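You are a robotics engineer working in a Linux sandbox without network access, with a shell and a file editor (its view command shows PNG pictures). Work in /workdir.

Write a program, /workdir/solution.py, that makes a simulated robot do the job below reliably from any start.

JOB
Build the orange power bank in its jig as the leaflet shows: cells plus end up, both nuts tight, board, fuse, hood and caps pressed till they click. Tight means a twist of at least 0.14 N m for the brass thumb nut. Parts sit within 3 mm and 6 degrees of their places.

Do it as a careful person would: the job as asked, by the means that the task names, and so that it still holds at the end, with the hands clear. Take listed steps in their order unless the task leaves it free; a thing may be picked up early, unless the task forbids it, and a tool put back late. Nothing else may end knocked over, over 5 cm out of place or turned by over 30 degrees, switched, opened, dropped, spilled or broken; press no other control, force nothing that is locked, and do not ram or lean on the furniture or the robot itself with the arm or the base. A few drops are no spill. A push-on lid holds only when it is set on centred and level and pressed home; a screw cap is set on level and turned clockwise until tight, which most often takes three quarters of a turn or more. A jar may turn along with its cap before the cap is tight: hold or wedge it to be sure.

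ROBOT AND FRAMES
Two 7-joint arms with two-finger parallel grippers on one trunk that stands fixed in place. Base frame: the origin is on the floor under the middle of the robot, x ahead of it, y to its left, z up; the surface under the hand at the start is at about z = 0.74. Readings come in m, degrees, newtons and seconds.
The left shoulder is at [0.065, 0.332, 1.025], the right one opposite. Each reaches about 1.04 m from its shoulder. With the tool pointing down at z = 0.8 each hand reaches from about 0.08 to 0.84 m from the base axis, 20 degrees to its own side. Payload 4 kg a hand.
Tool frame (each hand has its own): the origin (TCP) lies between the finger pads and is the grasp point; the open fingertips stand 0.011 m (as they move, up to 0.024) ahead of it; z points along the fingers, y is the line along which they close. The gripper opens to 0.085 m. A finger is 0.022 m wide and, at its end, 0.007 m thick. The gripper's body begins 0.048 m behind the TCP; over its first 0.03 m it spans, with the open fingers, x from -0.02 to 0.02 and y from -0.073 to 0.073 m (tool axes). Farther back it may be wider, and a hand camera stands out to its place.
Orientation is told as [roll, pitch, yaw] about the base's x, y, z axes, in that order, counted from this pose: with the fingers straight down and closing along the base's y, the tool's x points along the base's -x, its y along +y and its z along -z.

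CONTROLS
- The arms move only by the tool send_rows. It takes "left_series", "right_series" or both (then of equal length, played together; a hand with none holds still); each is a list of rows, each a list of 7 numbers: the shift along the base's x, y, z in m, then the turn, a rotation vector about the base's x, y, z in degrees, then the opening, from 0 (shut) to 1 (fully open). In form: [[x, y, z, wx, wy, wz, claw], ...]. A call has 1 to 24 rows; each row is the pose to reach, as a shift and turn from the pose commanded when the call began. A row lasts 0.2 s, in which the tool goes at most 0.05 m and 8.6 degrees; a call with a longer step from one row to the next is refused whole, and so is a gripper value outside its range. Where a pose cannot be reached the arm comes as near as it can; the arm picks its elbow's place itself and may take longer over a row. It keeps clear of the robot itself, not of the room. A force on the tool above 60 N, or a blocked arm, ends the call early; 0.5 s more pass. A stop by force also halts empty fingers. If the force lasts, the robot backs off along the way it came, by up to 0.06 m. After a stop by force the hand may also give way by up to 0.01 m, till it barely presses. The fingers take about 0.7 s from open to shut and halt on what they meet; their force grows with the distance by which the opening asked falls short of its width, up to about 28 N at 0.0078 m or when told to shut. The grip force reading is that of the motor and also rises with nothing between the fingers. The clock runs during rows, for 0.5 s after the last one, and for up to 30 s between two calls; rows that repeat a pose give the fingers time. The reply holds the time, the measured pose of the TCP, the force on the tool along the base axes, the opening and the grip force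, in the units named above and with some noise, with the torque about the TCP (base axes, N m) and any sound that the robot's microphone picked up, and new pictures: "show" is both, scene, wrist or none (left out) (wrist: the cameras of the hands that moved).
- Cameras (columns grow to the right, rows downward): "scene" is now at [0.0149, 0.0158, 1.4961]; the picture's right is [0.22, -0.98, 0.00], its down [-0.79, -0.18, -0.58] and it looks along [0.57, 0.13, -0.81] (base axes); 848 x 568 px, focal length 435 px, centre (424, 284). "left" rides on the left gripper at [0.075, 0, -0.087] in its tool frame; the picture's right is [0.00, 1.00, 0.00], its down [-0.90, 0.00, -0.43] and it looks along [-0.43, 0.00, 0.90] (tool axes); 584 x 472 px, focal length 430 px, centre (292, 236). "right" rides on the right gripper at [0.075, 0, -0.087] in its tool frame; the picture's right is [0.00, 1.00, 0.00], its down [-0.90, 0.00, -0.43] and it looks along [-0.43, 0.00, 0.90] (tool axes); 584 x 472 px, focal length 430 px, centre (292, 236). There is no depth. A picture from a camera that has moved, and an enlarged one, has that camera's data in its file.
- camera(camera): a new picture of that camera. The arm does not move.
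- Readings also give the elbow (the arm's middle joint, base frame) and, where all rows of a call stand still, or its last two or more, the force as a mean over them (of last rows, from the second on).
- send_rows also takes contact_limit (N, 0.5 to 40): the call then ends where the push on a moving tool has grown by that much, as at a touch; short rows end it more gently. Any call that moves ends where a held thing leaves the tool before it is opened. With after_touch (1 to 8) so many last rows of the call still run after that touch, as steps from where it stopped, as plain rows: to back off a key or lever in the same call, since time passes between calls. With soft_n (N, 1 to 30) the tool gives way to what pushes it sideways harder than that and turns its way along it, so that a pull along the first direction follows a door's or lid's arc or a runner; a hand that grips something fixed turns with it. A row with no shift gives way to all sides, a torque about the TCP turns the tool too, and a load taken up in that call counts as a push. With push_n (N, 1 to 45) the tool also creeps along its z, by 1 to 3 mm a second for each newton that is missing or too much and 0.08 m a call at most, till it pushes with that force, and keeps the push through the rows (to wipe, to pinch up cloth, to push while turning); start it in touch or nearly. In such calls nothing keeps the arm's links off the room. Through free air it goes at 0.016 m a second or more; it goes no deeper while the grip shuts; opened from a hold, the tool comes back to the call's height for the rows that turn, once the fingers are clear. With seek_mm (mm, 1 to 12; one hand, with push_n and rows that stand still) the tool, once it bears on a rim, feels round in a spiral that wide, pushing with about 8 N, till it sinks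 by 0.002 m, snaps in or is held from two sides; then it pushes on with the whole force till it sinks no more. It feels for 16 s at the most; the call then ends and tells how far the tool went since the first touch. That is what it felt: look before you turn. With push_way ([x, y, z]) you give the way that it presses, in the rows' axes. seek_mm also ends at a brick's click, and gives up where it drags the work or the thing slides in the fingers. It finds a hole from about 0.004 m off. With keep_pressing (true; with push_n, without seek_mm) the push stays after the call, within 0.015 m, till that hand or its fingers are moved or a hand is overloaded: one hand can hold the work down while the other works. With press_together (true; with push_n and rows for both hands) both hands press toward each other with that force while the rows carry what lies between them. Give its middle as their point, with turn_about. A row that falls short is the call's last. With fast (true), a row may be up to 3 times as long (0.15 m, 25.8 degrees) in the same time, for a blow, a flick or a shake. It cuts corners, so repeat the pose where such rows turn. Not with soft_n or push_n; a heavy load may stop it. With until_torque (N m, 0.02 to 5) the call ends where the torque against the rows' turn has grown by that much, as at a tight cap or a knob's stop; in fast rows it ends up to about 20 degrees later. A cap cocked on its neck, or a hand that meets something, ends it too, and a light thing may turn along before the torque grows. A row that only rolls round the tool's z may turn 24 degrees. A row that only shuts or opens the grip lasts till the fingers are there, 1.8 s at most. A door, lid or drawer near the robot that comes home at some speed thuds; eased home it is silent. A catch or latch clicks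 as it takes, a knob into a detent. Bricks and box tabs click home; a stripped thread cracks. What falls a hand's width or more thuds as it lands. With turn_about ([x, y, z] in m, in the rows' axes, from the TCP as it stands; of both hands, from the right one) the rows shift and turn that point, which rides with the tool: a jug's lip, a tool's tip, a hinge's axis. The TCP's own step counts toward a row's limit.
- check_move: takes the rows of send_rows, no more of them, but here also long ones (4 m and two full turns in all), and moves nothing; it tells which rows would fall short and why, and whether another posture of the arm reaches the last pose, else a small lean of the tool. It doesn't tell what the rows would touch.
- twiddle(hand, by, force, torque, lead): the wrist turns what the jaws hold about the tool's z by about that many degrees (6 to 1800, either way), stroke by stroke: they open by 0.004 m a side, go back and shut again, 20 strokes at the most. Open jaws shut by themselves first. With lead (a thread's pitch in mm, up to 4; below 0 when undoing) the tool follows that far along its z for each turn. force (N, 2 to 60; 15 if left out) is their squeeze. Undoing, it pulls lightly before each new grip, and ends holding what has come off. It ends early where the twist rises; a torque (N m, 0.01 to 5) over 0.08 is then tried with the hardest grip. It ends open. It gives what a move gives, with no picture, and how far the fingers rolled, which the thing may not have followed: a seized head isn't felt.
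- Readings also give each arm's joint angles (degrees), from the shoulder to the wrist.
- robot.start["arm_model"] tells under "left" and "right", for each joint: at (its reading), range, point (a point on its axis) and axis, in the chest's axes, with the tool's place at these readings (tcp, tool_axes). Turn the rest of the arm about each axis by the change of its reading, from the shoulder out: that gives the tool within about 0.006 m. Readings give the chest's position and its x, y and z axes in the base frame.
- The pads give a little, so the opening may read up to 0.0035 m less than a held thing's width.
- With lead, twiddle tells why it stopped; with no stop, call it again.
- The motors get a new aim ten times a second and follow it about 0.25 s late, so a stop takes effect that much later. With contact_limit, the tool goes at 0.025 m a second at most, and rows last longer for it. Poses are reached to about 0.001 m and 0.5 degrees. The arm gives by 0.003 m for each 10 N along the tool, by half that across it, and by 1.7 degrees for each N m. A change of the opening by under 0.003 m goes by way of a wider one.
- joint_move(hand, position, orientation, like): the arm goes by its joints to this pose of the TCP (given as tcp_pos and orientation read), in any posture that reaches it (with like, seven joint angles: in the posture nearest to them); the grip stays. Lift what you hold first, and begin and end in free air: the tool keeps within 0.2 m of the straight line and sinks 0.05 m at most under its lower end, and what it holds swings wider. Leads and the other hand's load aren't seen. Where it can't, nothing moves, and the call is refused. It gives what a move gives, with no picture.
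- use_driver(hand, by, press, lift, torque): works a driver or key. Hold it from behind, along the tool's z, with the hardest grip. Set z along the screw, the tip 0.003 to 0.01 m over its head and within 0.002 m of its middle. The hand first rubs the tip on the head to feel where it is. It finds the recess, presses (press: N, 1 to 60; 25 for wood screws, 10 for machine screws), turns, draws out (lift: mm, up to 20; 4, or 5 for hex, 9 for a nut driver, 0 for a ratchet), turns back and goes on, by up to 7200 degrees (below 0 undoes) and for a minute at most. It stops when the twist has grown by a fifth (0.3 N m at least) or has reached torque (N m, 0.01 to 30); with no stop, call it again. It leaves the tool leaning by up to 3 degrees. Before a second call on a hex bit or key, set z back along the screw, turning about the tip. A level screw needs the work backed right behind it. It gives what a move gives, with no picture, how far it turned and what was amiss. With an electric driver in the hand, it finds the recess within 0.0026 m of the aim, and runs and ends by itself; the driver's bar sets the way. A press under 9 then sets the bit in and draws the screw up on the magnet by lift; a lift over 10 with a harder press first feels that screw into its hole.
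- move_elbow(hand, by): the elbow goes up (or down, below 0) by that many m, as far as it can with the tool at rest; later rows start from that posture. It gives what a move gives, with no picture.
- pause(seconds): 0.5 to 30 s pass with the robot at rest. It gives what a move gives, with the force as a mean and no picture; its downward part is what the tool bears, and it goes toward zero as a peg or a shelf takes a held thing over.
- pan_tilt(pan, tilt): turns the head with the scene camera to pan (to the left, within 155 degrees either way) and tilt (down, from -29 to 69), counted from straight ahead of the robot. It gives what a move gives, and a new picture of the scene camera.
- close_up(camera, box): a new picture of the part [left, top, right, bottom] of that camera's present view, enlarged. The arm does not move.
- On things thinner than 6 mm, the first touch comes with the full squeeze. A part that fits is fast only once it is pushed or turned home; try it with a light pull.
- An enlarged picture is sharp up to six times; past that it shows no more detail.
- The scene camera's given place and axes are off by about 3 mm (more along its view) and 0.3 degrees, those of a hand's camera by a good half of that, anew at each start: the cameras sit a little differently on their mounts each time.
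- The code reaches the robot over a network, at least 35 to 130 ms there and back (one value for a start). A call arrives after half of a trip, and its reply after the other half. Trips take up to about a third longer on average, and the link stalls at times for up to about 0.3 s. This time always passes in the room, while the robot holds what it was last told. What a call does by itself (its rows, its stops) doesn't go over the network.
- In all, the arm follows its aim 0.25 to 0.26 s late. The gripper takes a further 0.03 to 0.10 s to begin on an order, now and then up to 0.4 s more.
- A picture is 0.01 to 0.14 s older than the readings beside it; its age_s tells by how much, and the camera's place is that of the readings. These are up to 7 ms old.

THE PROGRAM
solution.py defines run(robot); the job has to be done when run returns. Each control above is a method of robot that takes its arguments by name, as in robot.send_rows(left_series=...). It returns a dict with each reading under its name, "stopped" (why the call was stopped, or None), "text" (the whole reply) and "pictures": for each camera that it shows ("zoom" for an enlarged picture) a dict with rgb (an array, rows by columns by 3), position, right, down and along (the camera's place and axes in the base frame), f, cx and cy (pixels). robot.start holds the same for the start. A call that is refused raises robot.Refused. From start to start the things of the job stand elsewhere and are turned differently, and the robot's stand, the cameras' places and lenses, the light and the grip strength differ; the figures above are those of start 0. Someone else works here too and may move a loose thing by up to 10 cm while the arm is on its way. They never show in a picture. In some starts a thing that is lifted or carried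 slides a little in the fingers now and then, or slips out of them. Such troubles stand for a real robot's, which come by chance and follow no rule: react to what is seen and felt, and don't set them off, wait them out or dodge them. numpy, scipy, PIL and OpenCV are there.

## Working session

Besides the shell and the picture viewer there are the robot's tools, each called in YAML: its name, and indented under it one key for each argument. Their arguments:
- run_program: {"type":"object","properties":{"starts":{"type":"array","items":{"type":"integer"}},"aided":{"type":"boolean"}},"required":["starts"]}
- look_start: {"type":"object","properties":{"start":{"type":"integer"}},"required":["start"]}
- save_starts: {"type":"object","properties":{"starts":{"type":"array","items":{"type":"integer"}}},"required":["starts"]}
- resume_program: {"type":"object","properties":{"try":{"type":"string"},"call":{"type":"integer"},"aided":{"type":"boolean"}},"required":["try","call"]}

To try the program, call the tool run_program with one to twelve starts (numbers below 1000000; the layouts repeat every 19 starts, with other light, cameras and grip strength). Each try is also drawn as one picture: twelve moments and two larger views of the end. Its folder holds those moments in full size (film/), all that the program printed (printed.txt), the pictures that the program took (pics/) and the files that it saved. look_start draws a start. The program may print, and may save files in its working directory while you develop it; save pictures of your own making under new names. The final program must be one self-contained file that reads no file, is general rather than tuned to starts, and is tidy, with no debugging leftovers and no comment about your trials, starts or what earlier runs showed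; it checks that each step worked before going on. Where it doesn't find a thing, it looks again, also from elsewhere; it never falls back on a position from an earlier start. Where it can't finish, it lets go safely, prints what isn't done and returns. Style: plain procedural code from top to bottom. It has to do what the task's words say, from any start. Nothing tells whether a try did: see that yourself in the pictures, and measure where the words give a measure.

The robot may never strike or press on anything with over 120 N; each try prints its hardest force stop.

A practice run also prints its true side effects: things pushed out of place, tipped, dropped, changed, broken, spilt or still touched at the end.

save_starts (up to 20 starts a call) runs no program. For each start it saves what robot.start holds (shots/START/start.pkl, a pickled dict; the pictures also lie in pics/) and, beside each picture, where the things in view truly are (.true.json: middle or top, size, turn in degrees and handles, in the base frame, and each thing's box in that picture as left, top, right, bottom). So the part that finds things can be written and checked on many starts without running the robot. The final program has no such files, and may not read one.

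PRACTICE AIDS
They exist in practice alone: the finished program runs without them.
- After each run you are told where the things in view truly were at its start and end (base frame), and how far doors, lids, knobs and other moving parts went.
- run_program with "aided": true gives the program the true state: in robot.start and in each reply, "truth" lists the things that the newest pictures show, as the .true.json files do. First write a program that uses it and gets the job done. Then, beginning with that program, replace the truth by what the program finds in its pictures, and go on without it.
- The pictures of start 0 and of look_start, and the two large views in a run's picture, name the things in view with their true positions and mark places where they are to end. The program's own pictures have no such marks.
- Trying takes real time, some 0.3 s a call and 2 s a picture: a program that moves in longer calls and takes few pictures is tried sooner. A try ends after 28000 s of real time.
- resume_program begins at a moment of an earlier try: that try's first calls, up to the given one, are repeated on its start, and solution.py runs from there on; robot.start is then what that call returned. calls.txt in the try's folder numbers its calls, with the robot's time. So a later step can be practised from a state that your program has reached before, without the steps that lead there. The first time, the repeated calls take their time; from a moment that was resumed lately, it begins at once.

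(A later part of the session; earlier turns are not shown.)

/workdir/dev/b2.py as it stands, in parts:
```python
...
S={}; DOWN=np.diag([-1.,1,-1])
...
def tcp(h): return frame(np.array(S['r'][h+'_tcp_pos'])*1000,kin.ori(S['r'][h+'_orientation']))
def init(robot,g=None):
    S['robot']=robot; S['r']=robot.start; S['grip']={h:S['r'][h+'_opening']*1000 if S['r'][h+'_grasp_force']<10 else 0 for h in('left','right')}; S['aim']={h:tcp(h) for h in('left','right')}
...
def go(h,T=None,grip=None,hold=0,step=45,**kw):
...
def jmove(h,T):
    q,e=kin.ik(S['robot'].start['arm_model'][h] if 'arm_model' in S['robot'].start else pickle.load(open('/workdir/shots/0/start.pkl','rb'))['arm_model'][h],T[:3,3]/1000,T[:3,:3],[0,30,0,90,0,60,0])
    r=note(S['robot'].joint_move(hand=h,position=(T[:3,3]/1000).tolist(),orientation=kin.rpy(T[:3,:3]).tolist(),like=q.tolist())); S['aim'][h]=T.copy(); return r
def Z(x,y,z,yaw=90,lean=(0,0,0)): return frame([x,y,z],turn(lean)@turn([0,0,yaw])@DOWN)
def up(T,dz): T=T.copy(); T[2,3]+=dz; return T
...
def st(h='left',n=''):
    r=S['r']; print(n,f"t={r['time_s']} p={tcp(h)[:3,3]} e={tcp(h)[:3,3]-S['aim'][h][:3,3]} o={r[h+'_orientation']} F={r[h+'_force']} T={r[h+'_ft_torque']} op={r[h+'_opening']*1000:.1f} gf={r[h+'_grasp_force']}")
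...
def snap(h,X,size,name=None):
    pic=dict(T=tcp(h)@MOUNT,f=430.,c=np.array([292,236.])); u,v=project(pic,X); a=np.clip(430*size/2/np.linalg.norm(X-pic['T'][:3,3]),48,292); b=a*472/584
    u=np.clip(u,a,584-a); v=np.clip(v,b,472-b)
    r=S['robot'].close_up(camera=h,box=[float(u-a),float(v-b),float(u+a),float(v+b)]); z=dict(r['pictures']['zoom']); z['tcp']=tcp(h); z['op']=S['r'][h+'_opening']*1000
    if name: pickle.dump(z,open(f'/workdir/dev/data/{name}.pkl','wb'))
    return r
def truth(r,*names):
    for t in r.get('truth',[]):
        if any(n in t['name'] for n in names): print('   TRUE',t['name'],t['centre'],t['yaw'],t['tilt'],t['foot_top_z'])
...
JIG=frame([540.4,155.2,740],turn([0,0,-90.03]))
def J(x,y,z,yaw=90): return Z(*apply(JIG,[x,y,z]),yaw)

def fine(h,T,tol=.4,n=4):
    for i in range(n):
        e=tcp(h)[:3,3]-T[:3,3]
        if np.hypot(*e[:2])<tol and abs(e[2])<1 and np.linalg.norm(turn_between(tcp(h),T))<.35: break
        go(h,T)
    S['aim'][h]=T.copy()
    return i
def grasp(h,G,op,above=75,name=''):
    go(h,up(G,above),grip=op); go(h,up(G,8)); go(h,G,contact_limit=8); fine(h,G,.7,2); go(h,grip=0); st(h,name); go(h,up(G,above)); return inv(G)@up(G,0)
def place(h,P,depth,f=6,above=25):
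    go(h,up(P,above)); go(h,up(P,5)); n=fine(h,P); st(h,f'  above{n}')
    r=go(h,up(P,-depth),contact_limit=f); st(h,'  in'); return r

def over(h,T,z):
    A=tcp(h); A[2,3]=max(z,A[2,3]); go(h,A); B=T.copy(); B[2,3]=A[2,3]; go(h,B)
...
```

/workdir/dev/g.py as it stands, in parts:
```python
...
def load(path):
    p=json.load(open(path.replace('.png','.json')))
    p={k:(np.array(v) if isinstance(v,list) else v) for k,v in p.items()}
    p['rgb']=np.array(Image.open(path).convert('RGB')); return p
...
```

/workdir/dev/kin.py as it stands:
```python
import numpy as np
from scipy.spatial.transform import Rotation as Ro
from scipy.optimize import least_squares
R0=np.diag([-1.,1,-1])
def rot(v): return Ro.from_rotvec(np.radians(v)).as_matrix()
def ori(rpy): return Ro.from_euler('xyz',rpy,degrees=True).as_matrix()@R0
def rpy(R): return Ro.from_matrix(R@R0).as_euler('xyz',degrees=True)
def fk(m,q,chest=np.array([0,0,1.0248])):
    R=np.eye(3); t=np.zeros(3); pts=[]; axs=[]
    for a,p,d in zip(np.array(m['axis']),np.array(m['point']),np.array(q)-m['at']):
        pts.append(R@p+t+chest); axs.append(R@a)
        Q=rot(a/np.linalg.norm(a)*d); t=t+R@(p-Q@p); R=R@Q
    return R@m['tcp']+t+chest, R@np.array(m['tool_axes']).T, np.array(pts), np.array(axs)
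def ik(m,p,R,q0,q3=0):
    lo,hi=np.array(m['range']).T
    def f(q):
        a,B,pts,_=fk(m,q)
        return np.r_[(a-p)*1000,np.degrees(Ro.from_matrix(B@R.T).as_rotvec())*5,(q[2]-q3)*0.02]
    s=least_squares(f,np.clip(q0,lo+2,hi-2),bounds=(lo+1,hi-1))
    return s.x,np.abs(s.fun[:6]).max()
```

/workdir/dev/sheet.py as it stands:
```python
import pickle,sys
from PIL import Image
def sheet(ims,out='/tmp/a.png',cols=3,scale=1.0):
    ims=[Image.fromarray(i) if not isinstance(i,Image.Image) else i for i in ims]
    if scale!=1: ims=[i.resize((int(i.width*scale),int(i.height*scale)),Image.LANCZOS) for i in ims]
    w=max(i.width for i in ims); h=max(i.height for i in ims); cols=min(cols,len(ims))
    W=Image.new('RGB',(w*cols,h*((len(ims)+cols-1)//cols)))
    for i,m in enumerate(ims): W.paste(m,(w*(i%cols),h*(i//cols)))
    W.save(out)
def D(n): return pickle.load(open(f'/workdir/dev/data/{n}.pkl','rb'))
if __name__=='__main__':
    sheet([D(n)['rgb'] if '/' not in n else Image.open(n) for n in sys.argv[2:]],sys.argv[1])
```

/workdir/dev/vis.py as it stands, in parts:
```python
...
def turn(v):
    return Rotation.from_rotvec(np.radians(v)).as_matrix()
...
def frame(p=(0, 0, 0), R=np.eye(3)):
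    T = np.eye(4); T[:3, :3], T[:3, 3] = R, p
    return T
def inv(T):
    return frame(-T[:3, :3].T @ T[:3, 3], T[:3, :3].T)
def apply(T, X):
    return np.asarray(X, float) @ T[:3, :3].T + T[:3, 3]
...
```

View /tmp/a.png

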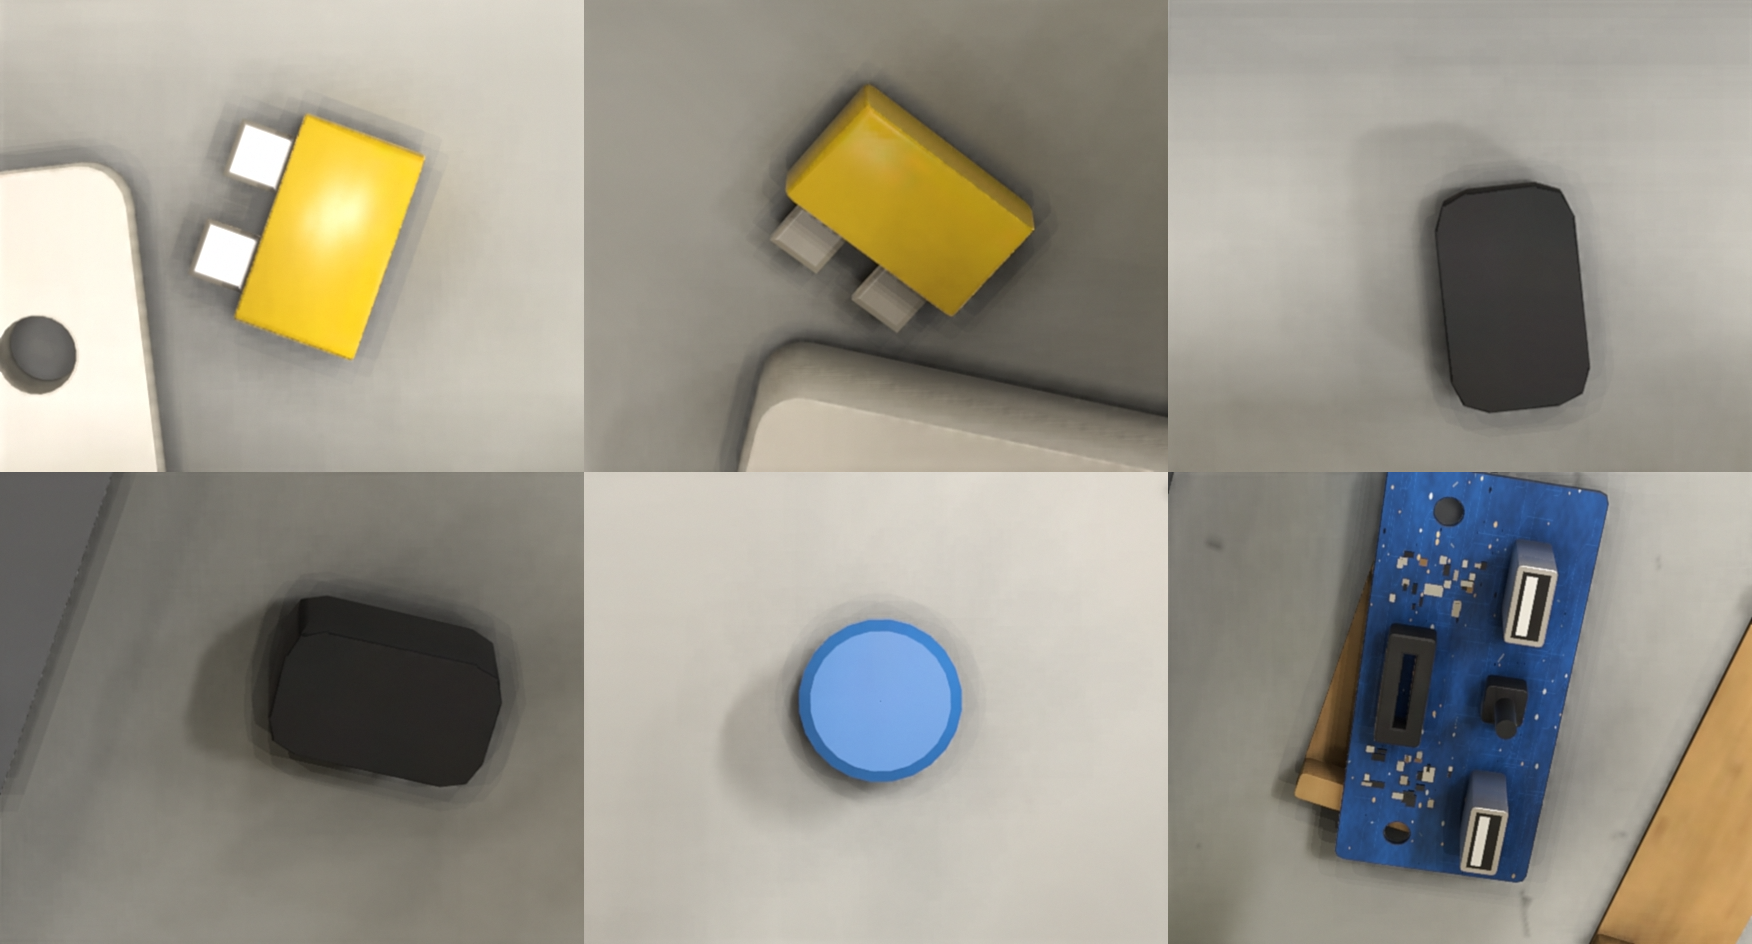

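```bash
cd /workdir; cat > solution.py <<'E'
import sys,os; sys.path.insert(0,'/workdir/dev')
from b2 import *
h='left'
def press(x,y,z,f,yaw=90):
    P=J(x,y,z+24.2,yaw); go(h,up(P,25),grip=0); go(h,up(P,3)); fine(h,up(P,3),.6,2)
    for ff in f:
        r=go(h,up(P,-6),contact_limit=ff); st(h,f'press{ff}')
    go(h,up(P,40))
def run(robot):
    init(robot); go(h,grip=28); go(h,up(tcp(h),80))
    B=frame([564.5,338.5,749],turn([0,0,-79.3])); g=frame([24,-8,5+24.4],turn([0,0,180])@DOWN)
    G=B@g; over(h,G,900); grasp(h,G,15,130,'board'); snap(h,apply(tcp(h),[0,0,20]),120,'board_h')
    P=JIG@frame([0,0,73+15.5+2])@g; over(h,P,890); place(h,P,12); truth(snap(h,apply(JIG,[0,0,85]),140,'board_at'),'board')
    go(h,grip=13); go(h,up(P,30)); truth(snap(h,apply(JIG,[0,0,85]),140,'board_in'),'board')
    press(0,11,82+6.5,(8,15,25,35)); truth(snap(h,apply(JIG,[0,0,85]),140,'board_pr'),'board')
    go(h,Z(450,260,1000,90))
    F=frame([478.0,-94.3,742.75],turn([0,0,-19.9])@turn([90,0,0]))
    gr=frame([0,-2.75+.8+24.3,6.5-11],np.array([[0,0,1],[1,0,0],[0,-1,0]]).T*[1,-1,1])
    print(np.linalg.det(gr[:3,:3])); G=F@gr
    jmove('right',up(G,130)); grasp('right',G,28,130,'fuse'); snap('right',apply(tcp('right'),[0,0,22]),45,'fuse_r')
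    H=frame([420,50,930],turn([0,0,180]))
    jmove('right',H@gr); st('right','present'); H=tcp('right')@inv(gr)
    gl=frame([0,0,6+24.4],DOWN)
    jmove(h,up(H@gl,50)); go(h,grip=14); truth(snap(h,H[:3,3],50,'fuse_l0'),'fuse'); snap('right',H[:3,3],70,'fuse_r0')
    go(h,up(H@gl,10)); go(h,H@gl,contact_limit=4); fine(h,H@gl); snap('right',H[:3,3],70,'fuse_r1'); go(h,grip=0); st(h,'take'); st('right')
    go('right',grip=30); go('right',tcp('right')@frame([0,0,-60])); truth(snap(h,apply(tcp(h),[0,0,25]),45,'fuse_l1'),'fuse')
    P=JIG@frame([0,11,82+6.5+4.5+2])@frame(R=turn([0,0,180]))@gl; over(h,P,950); place(h,P,10,4); truth(snap(h,apply(tcp(h),[0,0,25]),60,'fuse_at'),'fuse')
    for ff in (8,14,20): go(h,up(P,-10),contact_limit=ff); st(h,f'push{ff}')
    go(h,grip=12); go(h,up(P,30)); truth(snap(h,apply(JIG,[0,11,95]),80,'fuse_in'),'fuse','board')
    press(0,11,82+6.5+11.5,(10,20,30)); truth(snap(h,apply(JIG,[0,11,95]),80,'fuse_pr'),'fuse','board')
E
```

```text
(no output)
```

resume_program:
  try: "016_start0"
  call: 272
  aided: true

```text
start 0: the program crashed; ended at 430 s after 44 calls; force stops 0; side effects: bank fuse is still touched; picture: runs/019_start0/film.png
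truly, at the start (base frame, m): teal cell middle [0.686, 0.39, 0.775], turned -130.0 degrees; teal cell middle [0.686, 0.35, 0.775], turned -93.0 degrees; teal cell middle [0.686, 0.31, 0.775], turned -56.0 degrees; teal cell middle [0.686, 0.27, 0.775], turned -19.0 degrees; teal cell middle [0.63, 0.439, 0.772], turned 158.0 degrees; teal cell middle [0.644, 0.35, 0.775], turned 55.0 degrees; teal cell middle [0.644, 0.31, 0.775], turned 92.0 degrees; teal cell middle [0.644, 0.27, 0.775], turned 129.0 degrees; white cell spacer middle [0.451, -0.019, 0.746], turned -84.0 degrees; red contact plate middle [0.399, 0.218, 0.748], turned -175.0 degrees; brass thumb nut middle [0.738, 0.125, 0.745], turned 82.0 degrees; brass thumb nut middle [0.642, -0.118, 0.745], turned -170.0 degrees; blue control board middle [0.564, 0.338, 0.757], turned -79.0 degrees; yellow fuse middle [0.477, -0.097, 0.743], turned -20.0 degrees; orange hood middle [0.682, -0.002, 0.771], turned -86.0 degrees; blue button cap middle [0.654, 0.14, 0.746], turned -62.0 degrees
truly, at the end (base frame, m): white cell spacer middle [0.54, 0.155, 0.807], turned -90.0 degrees; red contact plate middle [0.541, 0.155, 0.821], turned -90.0 degrees; brass thumb nut middle [0.549, 0.212, 0.82], turned 69.0 degrees; brass thumb nut middle [0.642, -0.118, 0.745], turned -170.0 degrees; blue control board middle [0.541, 0.155, 0.831], turned -90.0 degrees; yellow fuse middle [0.477, -0.098, 0.872], turned -20.0 degrees; orange hood middle [0.682, -0.002, 0.771], turned -86.0 degrees; blue button cap middle [0.654, 0.14, 0.746], turned -62.0 degrees; black dust cap middle [0.539, 0.001, 0.746], turned -174.0 degrees; black dust cap middle [0.659, 0.194, 0.746], turned -148.0 degrees; red press pad middle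 [0.54, -0.203, 0.744], turned 0.0 degrees; cream corner block middle [0.653, -0.198, 0.751], turned -86.0 degrees; red press pad middle [0.54, -0.29, 0.744], turned 0.0 degrees; black cell case middle [0.54, 0.155, 0.783], turned -90.0 degrees; yellow buffer middle [0.645, -0.32, 0.744], turned -90.0 degrees; yellow buffer middle [0.695, -0.32, 0.744], turned -90.0 degrees
d in row 1 (left hand): the force on the tool changed by as much as was asked; the commanded pose now lies on the row's line, as far along as the tool got
  in t=406.6 p=[532.6 131.4 852. ] e=[0.2 0.2 4.1] o=[0.0, 0.1, 89.9] F=[-0.3, 1.1, 0.3] T=[-0.04, -0.02, -0.01] op=7.1 gf=28.1
   TRUE blue control board [0.541, 0.155, 0.831] -90.0 0 [0.823, 0.84]
   TRUE blue control board [0.541, 0.155, 0.831] -90.0 0 [0.823, 0.84]
  > stopped in row 1 (left hand): the force on the tool changed by as much as was asked; the commanded pose now lies on the row's line, as far along as the tool got
press8 t=413.7 p=[551.9 155.1 854.1] e=[ 0.5 -0.1  7.4] o=[-0.3, 0.1, 90.0] F=[0.4, -0.1, -0.1] T=[0.06, -0.01, -0.01] op=0.0 gf=22.4
press15 t=414.6 p=[551.9 155.1 853.9] e=[ 0.5 -0.1  7.2] o=[-0.2, 0.0, 90.0] F=[-1.2, -1.0, 13.0] T=[-0.05, 0.03, 0.02] op=0.0 gf=22.2
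press25 t=415.5 p=[551.9 155.1 853.9] e=[ 0.5 -0.1  7.2] o=[-0.4, 0.0, 90.0] F=[-3.4, 0.9, 23.5] T=[0.01, 0.15, 0.02] op=0.0 gf=22.4
press35 t=416.4 p=[552.1 155.  853.8] e=[ 0.7 -0.2  7.1] o=[-0.1, 0.0, 90.0] F=[-6.1, 2.4, 37.0] T=[-0.03, 0.23, 0.02] op=0.0 gf=18.3
   TRUE blue control board [0.541, 0.155, 0.831] -90.0 0 [0.823, 0.84]
1.0
fuse t=427.8 p=[479.  -90.5 765.3] e=[-0.5 -0.4  0.2] o=[0.2, 0.1, 70.2] F=[-0.1, 0.6, 0.8] T=[-0.01, 0.01, 0.02] op=18.8 gf=28.1
solution.py:22: UserWarning: Gimbal lock detected. Setting third angle to zero since it is not possible to uniquely determine all angles.
  jmove('right',H@gr); st('right','present'); H=tcp('right')@inv(gr)
Traceback (most recent call last):
  File "solution.py", line 22, in run
    jmove('right',H@gr); st('right','present'); H=tcp('right')@inv(gr)
    ~~~~~^^^^^^^^^^^^^^
  File "/workdir/dev/b2.py", line 29, in jmove
    r=note(S['robot'].joint_move(hand=h,position=(T[:3,3]/1000).tolist(),orientation=kin.rpy(T[:3,:3]).tolist(),like=q.tolist())); S['aim'][h]=T.copy(); return r
           ~~~~~~~~~~~~~~~~~~~~~^^^^^^^^^^^^^^^^^^^^^^^^^^^^^^^^^^^^^^^^^^^^^^^^^^^^^^^^^^^^^^^^^^^^^^^^^^^^^^^^^^^^^^^^^^^^^^^^
Refused: it found no way there; nothing moved
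```

```bash
cd /workdir/dev; cut -c1-260 ../runs/019*/printed.txt | sed 's/; the commanded pose.*//' | head -34; python sheet.py /tmp/a.png board_at board_pr fuse_r fuse_l0 fuse_r1 fuse_l1 fuse_at fuse_in fuse_pr
```

```text
board t=396.4 p=[561.  313.7 778.1] e=[-0.1  0.3 -0.3] o=[0.2, 0.1, 100.9] F=[-0.5, 0.0, 0.0] T=[0.0, 0.0, 0.04] op=7.1 gf=27.7
  above3 t=405.3 p=[531.8 131.2 859.9] e=[-0.6 -0.   0. ] o=[0.5, -0.1, 89.8] F=[-0.4, 0.3, 0.6] T=[0.01, 0.03, -0.03] op=7.1 gf=28.1
  > heard: snap | stopped in row 1 (left hand): the force on the tool changed by as much as was asked
  in t=406.6 p=[532.6 131.4 852. ] e=[0.2 0.2 4.1] o=[0.0, 0.1, 89.9] F=[-0.3, 1.1, 0.3] T=[-0.04, -0.02, -0.01] op=7.1 gf=28.1
   TRUE blue control board [0.541, 0.155, 0.831] -90.0 0 [0.823, 0.84]
   TRUE blue control board [0.541, 0.155, 0.831] -90.0 0 [0.823, 0.84]
  > stopped in row 1 (left hand): the force on the tool changed by as much as was asked
press8 t=413.7 p=[551.9 155.1 854.1] e=[ 0.5 -0.1  7.4] o=[-0.3, 0.1, 90.0] F=[0.4, -0.1, -0.1] T=[0.06, -0.01, -0.01] op=0.0 gf=22.4
press15 t=414.6 p=[551.9 155.1 853.9] e=[ 0.5 -0.1  7.2] o=[-0.2, 0.0, 90.0] F=[-1.2, -1.0, 13.0] T=[-0.05, 0.03, 0.02] op=0.0 gf=22.2
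press25 t=415.5 p=[551.9 155.1 853.9] e=[ 0.5 -0.1  7.2] o=[-0.4, 0.0, 90.0] F=[-3.4, 0.9, 23.5] T=[0.01, 0.15, 0.02] op=0.0 gf=22.4
press35 t=416.4 p=[552.1 155.  853.8] e=[ 0.7 -0.2  7.1] o=[-0.1, 0.0, 90.0] F=[-6.1, 2.4, 37.0] T=[-0.03, 0.23, 0.02] op=0.0 gf=18.3
   TRUE blue control board [0.541, 0.155, 0.831] -90.0 0 [0.823, 0.84]
1.0
fuse t=427.8 p=[479.  -90.5 765.3] e=[-0.5 -0.4  0.2] o=[0.2, 0.1, 70.2] F=[-0.1, 0.6, 0.8] T=[-0.01, 0.01, 0.02] op=18.8 gf=28.1
solution.py:22: UserWarning: Gimbal lock detected. Setting third angle to zero since it is not possible to uniquely determine all angles.
  jmove('right',H@gr); st('right','present'); H=tcp('right')@inv(gr)
Traceback (most recent call last):
  File "solution.py", line 22, in run
    jmove('right',H@gr); st('right','present'); H=tcp('right')@inv(gr)
    ~~~~~^^^^^^^^^^^^^^
  File "/workdir/dev/b2.py", line 29, in jmove
    r=note(S['robot'].joint_move(hand=h,position=(T[:3,3]/1000).tolist(),orientation=kin.rpy(T[:3,:3]).tolist(),like=q.tolist())); S['aim'][h]=T.copy(); return r
           ~~~~~~~~~~~~~~~~~~~~~^^^^^^^^^^^^^^^^^^^^^^^^^^^^^^^^^^^^^^^^^^^^^^^^^^^^^^^^^^^^^^^^^^^^^^^^^^^^^^^^^^^^^^^^^^^^^^^^
Refused: it found no way there; nothing movedTraceback (most recent call last):
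  File "/workdir/dev/sheet.py", line 12, in <module>
    sheet([D(n)['rgb'] if '/' not in n else Image.open(n) for n in sys.argv[2:]],sys.argv[1])
           ~^^^
  File "/workdir/dev/sheet.py", line 10, in D
    def D(n): return pickle.load(open(f'/workdir/dev/data/{n}.pkl','rb'))
                                 ~~~~^^^^^^^^^^^^^^^^^^^^^^^^^^^^^^^^^^^
FileNotFoundError: [Errno 2] No such file or directory: '/workdir/dev/data/fuse_l0.pkl'
```

View /tmp/a.png

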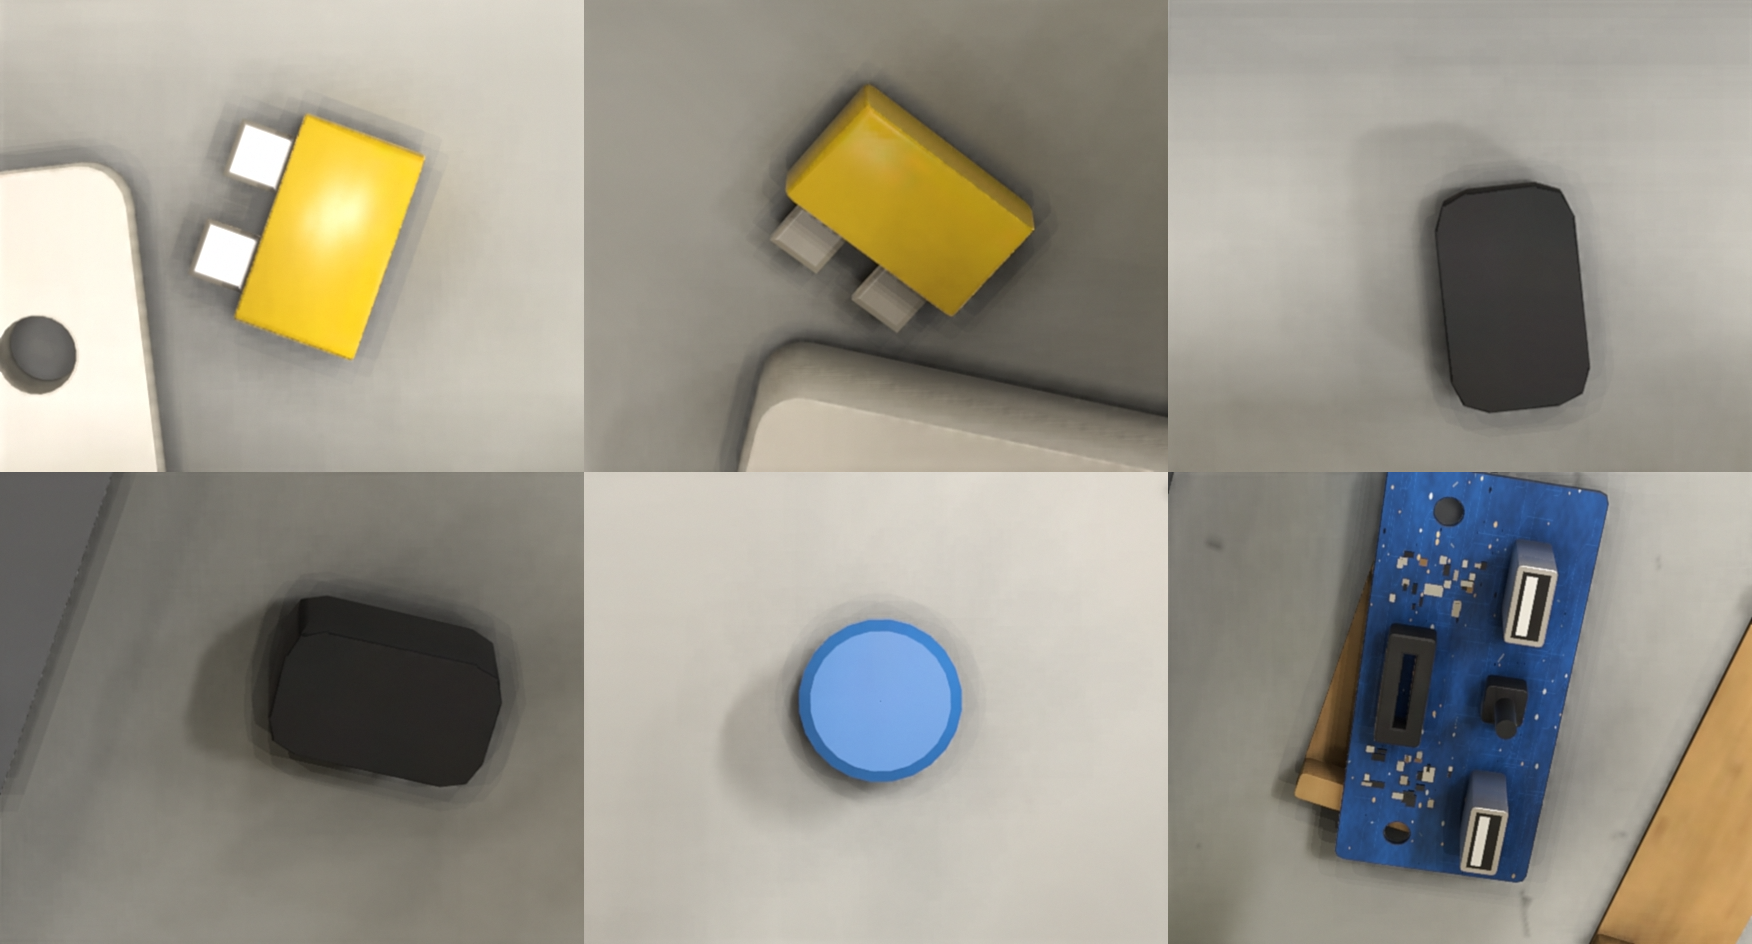

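```bash
cd /workdir/dev; cat > k1.py <<'E'
from b2 import *
s=pickle.load(open('/workdir/shots/0/start.pkl','rb'))
for h in ('left','right'):
    m=s['arm_model'][h]; print(h,m['range'])
    p,R,pts,ax=kin.fk(m,np.zeros(7)); print(p*1000); print(R.round(2).tolist()); print(pts*1000); print(ax.round(2).tolist())
m=s['arm_model']['right']
gr=frame([0,-2.75+.8+24.3,6.5-11],np.array([[0,0,1],[1,0,0],[0,-1,0]]).T*[1,-1,1])
for yaw in (180,150,120):
  for flip in (0,180):
    T=frame([420,50,930],turn([0,0,yaw]))@gr@frame(R=turn([0,0,flip]))
    for q0 in ([0,30,0,90,0,60,0],[0,30,0,90,90,60,-90],[0,30,0,90,-90,60,90]):
        q,e=kin.ik(m,T[:3,3]/1000,T[:3,:3],q0); print(yaw,flip,q,round(e,2))
E
python k1.py
```

```text
left [[-175.0, 175.0], [-126.0, 126.0], [-175.0, 175.0], [2.0, 145.0], [-175.0, 175.0], [-117.0, 117.0], [-175.0, 175.0]]
[  59.9  328.7 2069.5]
[[-1.0, 0.0, 0.0], [-0.0, -1.0, -0.0], [0.0, -0.0, 1.0]]
[[  60.   330.   896.4]
 [  60.   335.4 1024.8]
 [  60.   341.7 1235.2]
 [  60.   335.4 1445.6]
 [  60.   328.9 1654.1]
 [  60.1  328.8 1760. ]
 [  60.   328.7 1927.4]]
[[0.0, 0.0, -1.0], [-0.0, 1.0, 0.0], [-0.0, -0.0, 1.0], [-0.0, 1.0, 0.0], [-0.0, -0.0, 1.0], [-0.0, 1.0, 0.0], [0.0, -0.0, 1.0]]
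right [[-175.0, 175.0], [-126.0, 126.0], [-175.0, 175.0], [2.0, 145.0], [-175.0, 175.0], [-117.0, 117.0], [-175.0, 175.0]]
[  59.8 -328.6 2069.4]
[[-1.0, 0.0, -0.0], [-0.0, -1.0, 0.0], [-0.0, 0.0, 1.0]]
[[  60.  -330.   896.4]
 [  60.  -335.4 1024.8]
 [  60.  -341.7 1235.2]
 [  60.  -335.4 1445.6]
 [  60.  -329.  1654. ]
 [  59.9 -328.8 1759.9]
 [  59.8 -328.6 1927.4]]
[[0.0, 0.0, 1.0], [-0.0, 1.0, 0.0], [0.0, 0.0, -1.0], [-0.0, 1.0, -0.0], [0.0, 0.0, -1.0], [-0.0, 1.0, -0.0], [0.0, -0.0, -1.0]]
180 0 [-33.7  87.4 -63.4 119.1 -72.2  24.5 174. ] 0.02
180 0 [  7.4  59.3  -0.  120.4  82.5 -90.   -0.3] 0.0
180 0 [-33.7  87.4 -63.4 119.1 -72.2  24.5 174. ] 0.02
180 180 [  7.5  59.3  -0.  120.5 -97.5  90.   -0.2] 0.0
180 180 [  7.5  59.3  -0.  120.5 -97.5  90.   -0.2] 0.0
180 180 [  7.5  59.3  -0.  120.5 -97.5  90.   -0.2] 0.0
150 0 [-26.7 118.1 -77.8 144.   16.4 -57.7 108.6] 1.98
150 0 [-27.5 125.  -92.9 144.  174.   55.8 -51.6] 11.48
150 0 [  42.8   61.1   22.7  144.  -147.1  116.   174. ] 18.0
150 180 [ -27.5  125.   -83.9  144.  -170.9   56.1  119.7] 1.88
150 180 [ -27.5  125.   -83.9  144.  -170.9   56.1  119.7] 1.88
150 180 [ -27.5  125.   -83.9  144.  -170.9   56.1  119.7] 1.88
120 0 [  66.6   66.2   -5.5  144.   -44.1 -116.   -16.5] 0.68
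120 0 [  51.3   61.9  -24.6  142.5  142.7  116.  -174. ] 16.11
120 0 [ 128.7  124.2   89.4  144.  -174.    45.9   51.9] 5.69
120 180 [  12.6  125.   -82.8  142.5 -138.5  116.   116.6] 12.35
120 180 [ 66.6  66.1  -5.6 144.  135.9 116.  -16.4] 0.32
120 180 [  12.6  125.   -82.8  142.5 -138.5  116.   116.6] 12.35
```

```bash
cd /workdir; tail -14 runs/019_start0/calls.txt | tr '\n' ';'; cat > solution.py <<'E'
import sys,os; sys.path.insert(0,'/workdir/dev')
from b2 import *
h='left'
def press(x,y,z,f,yaw=90):
    P=J(x,y,z+24.2,yaw); go(h,up(P,25),grip=0); go(h,up(P,3)); fine(h,up(P,3),.6,2)
    for ff in f:
        r=go(h,up(P,-6),contact_limit=ff); st(h,f'press{ff}')
    go(h,up(P,40))
def q(h): print(h,S['r'][h+'_joint angles'],S['r'][h+'_elbow'])
def run(robot):
    init(robot); q('right')
    F=frame([478.0,-94.3,742.75],turn([0,0,-19.9])@turn([90,0,0]))
    gr=frame([0,-2.75+.8+24.3,6.5-11],np.array([[0,0,1],[1,0,0],[0,-1,0]]).T*[1,-1,1])@frame(R=turn([0,0,180]))
    G=F@gr
    jmove('right',up(G,130)); q('right'); grasp('right',G,28,130,'fuse'); snap('right',apply(tcp('right'),[0,0,22]),45,'fuse_r')
    H=frame([420,50,920],turn([0,0,180]))
    go('right',Z(420,-50,940,180)); q('right'); go('right',Z(420,-50,940,90)); q('right')
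    go('right',H@gr); st('right','present'); q('right'); H=tcp('right')@inv(gr)
    gl=frame([0,0,6+24.4],DOWN)@frame(R=turn([0,0,0]))
    go(h,up(H@gl,60),grip=14); q(h); truth(snap(h,H[:3,3],50,'fuse_l0'),'fuse'); snap('right',H[:3,3],70,'fuse_r0')
    go(h,up(H@gl,10)); go(h,H@gl,contact_limit=4); fine(h,H@gl); snap('right',H[:3,3],70,'fuse_r1'); go(h,grip=0); st(h,'take'); st('right')
    go('right',grip=30); go('right',tcp('right')@frame([0,0,-100])); truth(snap(h,apply(tcp(h),[0,0,25]),45,'fuse_l1'),'fuse')
    P=JIG@frame([0,11,83+6.5+4.5+2])@frame(R=turn([0,0,180]))@gl; over(h,P,950); place(h,P,10,4); truth(snap(h,apply(tcp(h),[0,0,25]),60,'fuse_at'),'fuse')
    for ff in (8,14,20): go(h,up(P,-10),contact_limit=ff); st(h,f'push{ff}')
    go(h,grip=12); go(h,up(P,30)); truth(snap(h,apply(JIG,[0,11,95]),80,'fuse_in'),'fuse','board')
    press(0,11,83+6.5+11.5,(10,20)); truth(snap(h,apply(JIG,[0,11,95]),80,'fuse_pr'),'fuse','board')
E
```

```text
302 413.7 s send_rows;303 414.6 s send_rows;304 415.5 s send_rows;305 416.4 s send_rows;306 417.2 s send_rows;307 417.3 s close_up;308 419.9 s send_rows;309 423.3 s joint_move;310 424.6 s send_rows;311 425.9 s send_rows;312 426.8 s send_rows;313 427.8 s send_rows;314 429.1 s send_rows;315 429.3 s close_up;
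```

resume_program:
  try: "019_start0"
  call: 308
  aided: true

```text
start 0: the program ran to its end; ended at 474 s after 44 calls; force stops 0; side effects: none; picture: runs/020_start0/film.png
truly, at the start (base frame, m): teal cell middle [0.686, 0.39, 0.775], turned -130.0 degrees; teal cell middle [0.686, 0.35, 0.775], turned -93.0 degrees; teal cell middle [0.686, 0.31, 0.775], turned -56.0 degrees; teal cell middle [0.686, 0.27, 0.775], turned -19.0 degrees; teal cell middle [0.63, 0.439, 0.772], turned 158.0 degrees; teal cell middle [0.644, 0.35, 0.775], turned 55.0 degrees; teal cell middle [0.644, 0.31, 0.775], turned 92.0 degrees; teal cell middle [0.644, 0.27, 0.775], turned 129.0 degrees; white cell spacer middle [0.451, -0.019, 0.746], turned -84.0 degrees; red contact plate middle [0.399, 0.218, 0.748], turned -175.0 degrees; brass thumb nut middle [0.738, 0.125, 0.745], turned 82.0 degrees; brass thumb nut middle [0.642, -0.118, 0.745], turned -170.0 degrees; blue control board middle [0.564, 0.338, 0.757], turned -79.0 degrees; yellow fuse middle [0.477, -0.097, 0.743], turned -20.0 degrees; orange hood middle [0.682, -0.002, 0.771], turned -86.0 degrees; blue button cap middle [0.654, 0.14, 0.746], turned -62.0 degrees
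truly, at the end (base frame, m): white cell spacer middle [0.54, 0.155, 0.807], turned -90.0 degrees; red contact plate middle [0.541, 0.155, 0.821], turned -90.0 degrees; brass thumb nut middle [0.549, 0.212, 0.82], turned 69.0 degrees; brass thumb nut middle [0.642, -0.118, 0.745], turned -170.0 degrees; blue control board middle [0.541, 0.155, 0.831], turned -90.0 degrees; yellow fuse middle [0.552, 0.155, 0.833], turned 90.0 degrees; orange hood middle [0.682, -0.002, 0.771], turned -86.0 degrees; blue button cap middle [0.654, 0.14, 0.746], turned -62.0 degrees; black dust cap middle [0.539, 0.001, 0.746], turned -174.0 degrees; black dust cap middle [0.659, 0.194, 0.746], turned -148.0 degrees; black cell case middle [0.54, 0.155, 0.783], turned -90.0 degrees; red press pad middle [0.54, -0.203, 0.744], turned 0.0 degrees; red press pad middle [0.54, -0.29, 0.744], turned 0.0 degrees; cream corner block middle [0.653, -0.198, 0.751], turned -86.0 degrees; power bank leaflet middle [0.874, 0.155, 0.873], turned -90.0 degrees; cream corner block middle [0.653, -0.256, 0.751], turned -96.0 degrees
 76.0, -96.5] [-0.0322, -0.3441, 1.4349]
right [28.5, 32.3, -1.8, 91.8, 1.3, 56.2, 39.4] [0.2608, -0.2278, 1.3818]
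fuse t=432.1 p=[479.3 -90.6 764.9] e=[-0.2 -0.5 -0.2] o=[0.2, -0.3, -109.9] F=[-0.4, -0.1, 0.4] T=[0.01, 0.02, 0.0] op=18.7 gf=27.8
right [48.3, 25.7, 15.0, 94.3, -7.3, 60.7, -31.3] [0.1889, -0.1968, 1.4054]
right [62.6, 28.2, 37.4, 95.0, -18.9, 63.0, -109.8] [0.1594, -0.1549, 1.3934]
present t=441.9 p=[420.3  27.9 915.6] e=[0.3 0.3 0.1] o=[-14.3, -89.9, 104.6] F=[0.2, -0.5, -0.1] T=[0.0, -0.02, 0.0] op=18.7 gf=27.9
right [-12.5, 66.0, -27.3, 119.0, -90.1, 65.1, 2.2] [0.4328, -0.419, 1.2019]
left [32.8, 22.4, -7.3, 85.6, 2.8, 72.3, -40.5] [0.1945, 0.2491, 1.415]
   TRUE yellow fuse [0.42, 0.05, 0.923] -180.0 0 [0.915, 0.931]
take t=450.2 p=[420.3  50.4 951. ] e=[0.1 0.1 0.5] o=[0.0, 0.0, -179.8] F=[-0.5, -1.6, 0.4] T=[-0.02, 0.02, 0.02] op=5.3 gf=25.6
 t=450.2 p=[420.4  28.  915.6] e=[0.4 0.4 0.1] o=[-5.2, -89.8, 95.6] F=[0.1, 1.0, 0.0] T=[0.03, -0.02, 0.0] op=18.7 gf=28.0
   TRUE yellow fuse [0.42, 0.051, 0.923] -180.0 0 [0.915, 0.931]
  above3 t=461.8 p=[551.7 155.  867.1] e=[ 0.3 -0.2  0.7] o=[0.2, 0.1, 90.2] F=[-0.2, -0.5, -0.2] T=[0.0, -0.02, -0.01] op=5.3 gf=26.4
  > heard: snap | stopped in row 1 (left hand): the force on the tool changed by as much as was asked; the commanded pose now lies on the row's line, as far along as the tool got
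  in t=463.1 p=[551.5 154.9 860.8] e=[ 0.1 -0.3  4.4] o=[-0.2, 0.1, 90.2] F=[1.0, 0.1, 0.4] T=[0.02, -0.07, 0.0] op=5.3 gf=25.9
   TRUE yellow fuse [0.552, 0.155, 0.833] 90.0 0 [0.825, 0.841]
push8 t=464.1 p=[551.7 155.1 860.7] e=[ 0.3 -0.1  4.3] o=[0.1, 0.3, 89.7] F=[-0.7, -0.7, 7.3] T=[0.0, 0.0, 0.04] op=5.3 gf=25.6
push14 t=464.9 p=[551.9 154.8 860.7] e=[ 0.5 -0.4  4.3] o=[0.1, -0.2, 90.1] F=[-5.3, 1.1, 13.2] T=[0.02, 0.16, -0.01] op=5.3 gf=25.9
push20 t=465.9 p=[551.7 154.9 860.6] e=[ 0.3 -0.3  4.2] o=[-0.5, 0.2, 90.1] F=[-1.9, 0.6, 20.5] T=[0.08, 0.08, 0.0] op=5.3 gf=26.1
   TRUE blue control board [0.541, 0.155, 0.831] -90.0 0 [0.823, 0.84]
   TRUE yellow fuse [0.552, 0.155, 0.833] 90.0 0 [0.825, 0.841]
press10 t=472.2 p=[552.2 154.7 864.9] e=[ 0.8 -0.5  5.7] o=[-0.3, 0.2, 90.2] F=[-0.9, 1.3, 7.1] T=[0.01, 0.01, -0.02] op=0.2 gf=18.3
press20 t=473.0 p=[552.3 154.5 864.6] e=[ 0.9 -0.7  5.4] o=[-0.3, -0.1, 89.7] F=[-1.2, 0.1, 16.1] T=[0.06, 0.0, 0.05] op=0.2 gf=17.9
   TRUE blue control board [0.541, 0.155, 0.831] -90.0 0 [0.823, 0.84]
   TRUE yellow fuse [0.552, 0.155, 0.833] 90.0 0 [0.825, 0.841]
```

```bash
cd /workdir/dev; cut -c1-260 ../runs/020*/printed.txt | sed 's/; the commanded pose.*//' | head -24; python sheet.py /tmp/a.png board_at fuse_r fuse_l0 fuse_r0 fuse_r1 fuse_l1 fuse_at fuse_in fuse_pr
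```

```text
right [5.7, -12.8, -1.3, 116.7, -0.5, 76.0, -96.5] [-0.0322, -0.3441, 1.4349]
right [28.5, 32.3, -1.8, 91.8, 1.3, 56.2, 39.4] [0.2608, -0.2278, 1.3818]
fuse t=432.1 p=[479.3 -90.6 764.9] e=[-0.2 -0.5 -0.2] o=[0.2, -0.3, -109.9] F=[-0.4, -0.1, 0.4] T=[0.01, 0.02, 0.0] op=18.7 gf=27.8
right [48.3, 25.7, 15.0, 94.3, -7.3, 60.7, -31.3] [0.1889, -0.1968, 1.4054]
right [62.6, 28.2, 37.4, 95.0, -18.9, 63.0, -109.8] [0.1594, -0.1549, 1.3934]
present t=441.9 p=[420.3  27.9 915.6] e=[0.3 0.3 0.1] o=[-14.3, -89.9, 104.6] F=[0.2, -0.5, -0.1] T=[0.0, -0.02, 0.0] op=18.7 gf=27.9
right [-12.5, 66.0, -27.3, 119.0, -90.1, 65.1, 2.2] [0.4328, -0.419, 1.2019]
left [32.8, 22.4, -7.3, 85.6, 2.8, 72.3, -40.5] [0.1945, 0.2491, 1.415]
   TRUE yellow fuse [0.42, 0.05, 0.923] -180.0 0 [0.915, 0.931]
take t=450.2 p=[420.3  50.4 951. ] e=[0.1 0.1 0.5] o=[0.0, 0.0, -179.8] F=[-0.5, -1.6, 0.4] T=[-0.02, 0.02, 0.02] op=5.3 gf=25.6
 t=450.2 p=[420.4  28.  915.6] e=[0.4 0.4 0.1] o=[-5.2, -89.8, 95.6] F=[0.1, 1.0, 0.0] T=[0.03, -0.02, 0.0] op=18.7 gf=28.0
   TRUE yellow fuse [0.42, 0.051, 0.923] -180.0 0 [0.915, 0.931]
  above3 t=461.8 p=[551.7 155.  867.1] e=[ 0.3 -0.2  0.7] o=[0.2, 0.1, 90.2] F=[-0.2, -0.5, -0.2] T=[0.0, -0.02, -0.01] op=5.3 gf=26.4
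  > heard: snap | stopped in row 1 (left hand): the force on the tool changed by as much as was asked
  in t=463.1 p=[551.5 154.9 860.8] e=[ 0.1 -0.3  4.4] o=[-0.2, 0.1, 90.2] F=[1.0, 0.1, 0.4] T=[0.02, -0.07, 0.0] op=5.3 gf=25.9
   TRUE yellow fuse [0.552, 0.155, 0.833] 90.0 0 [0.825, 0.841]
push8 t=464.1 p=[551.7 155.1 860.7] e=[ 0.3 -0.1  4.3] o=[0.1, 0.3, 89.7] F=[-0.7, -0.7, 7.3] T=[0.0, 0.0, 0.04] op=5.3 gf=25.6
push14 t=464.9 p=[551.9 154.8 860.7] e=[ 0.5 -0.4  4.3] o=[0.1, -0.2, 90.1] F=[-5.3, 1.1, 13.2] T=[0.02, 0.16, -0.01] op=5.3 gf=25.9
push20 t=465.9 p=[551.7 154.9 860.6] e=[ 0.3 -0.3  4.2] o=[-0.5, 0.2, 90.1] F=[-1.9, 0.6, 20.5] T=[0.08, 0.08, 0.0] op=5.3 gf=26.1
   TRUE blue control board [0.541, 0.155, 0.831] -90.0 0 [0.823, 0.84]
   TRUE yellow fuse [0.552, 0.155, 0.833] 90.0 0 [0.825, 0.841]
press10 t=472.2 p=[552.2 154.7 864.9] e=[ 0.8 -0.5  5.7] o=[-0.3, 0.2, 90.2] F=[-0.9, 1.3, 7.1] T=[0.01, 0.01, -0.02] op=0.2 gf=18.3
press20 t=473.0 p=[552.3 154.5 864.6] e=[ 0.9 -0.7  5.4] o=[-0.3, -0.1, 89.7] F=[-1.2, 0.1, 16.1] T=[0.06, 0.0, 0.05] op=0.2 gf=17.9
   TRUE blue control board [0.541, 0.155, 0.831] -90.0 0 [0.823, 0.84]
```

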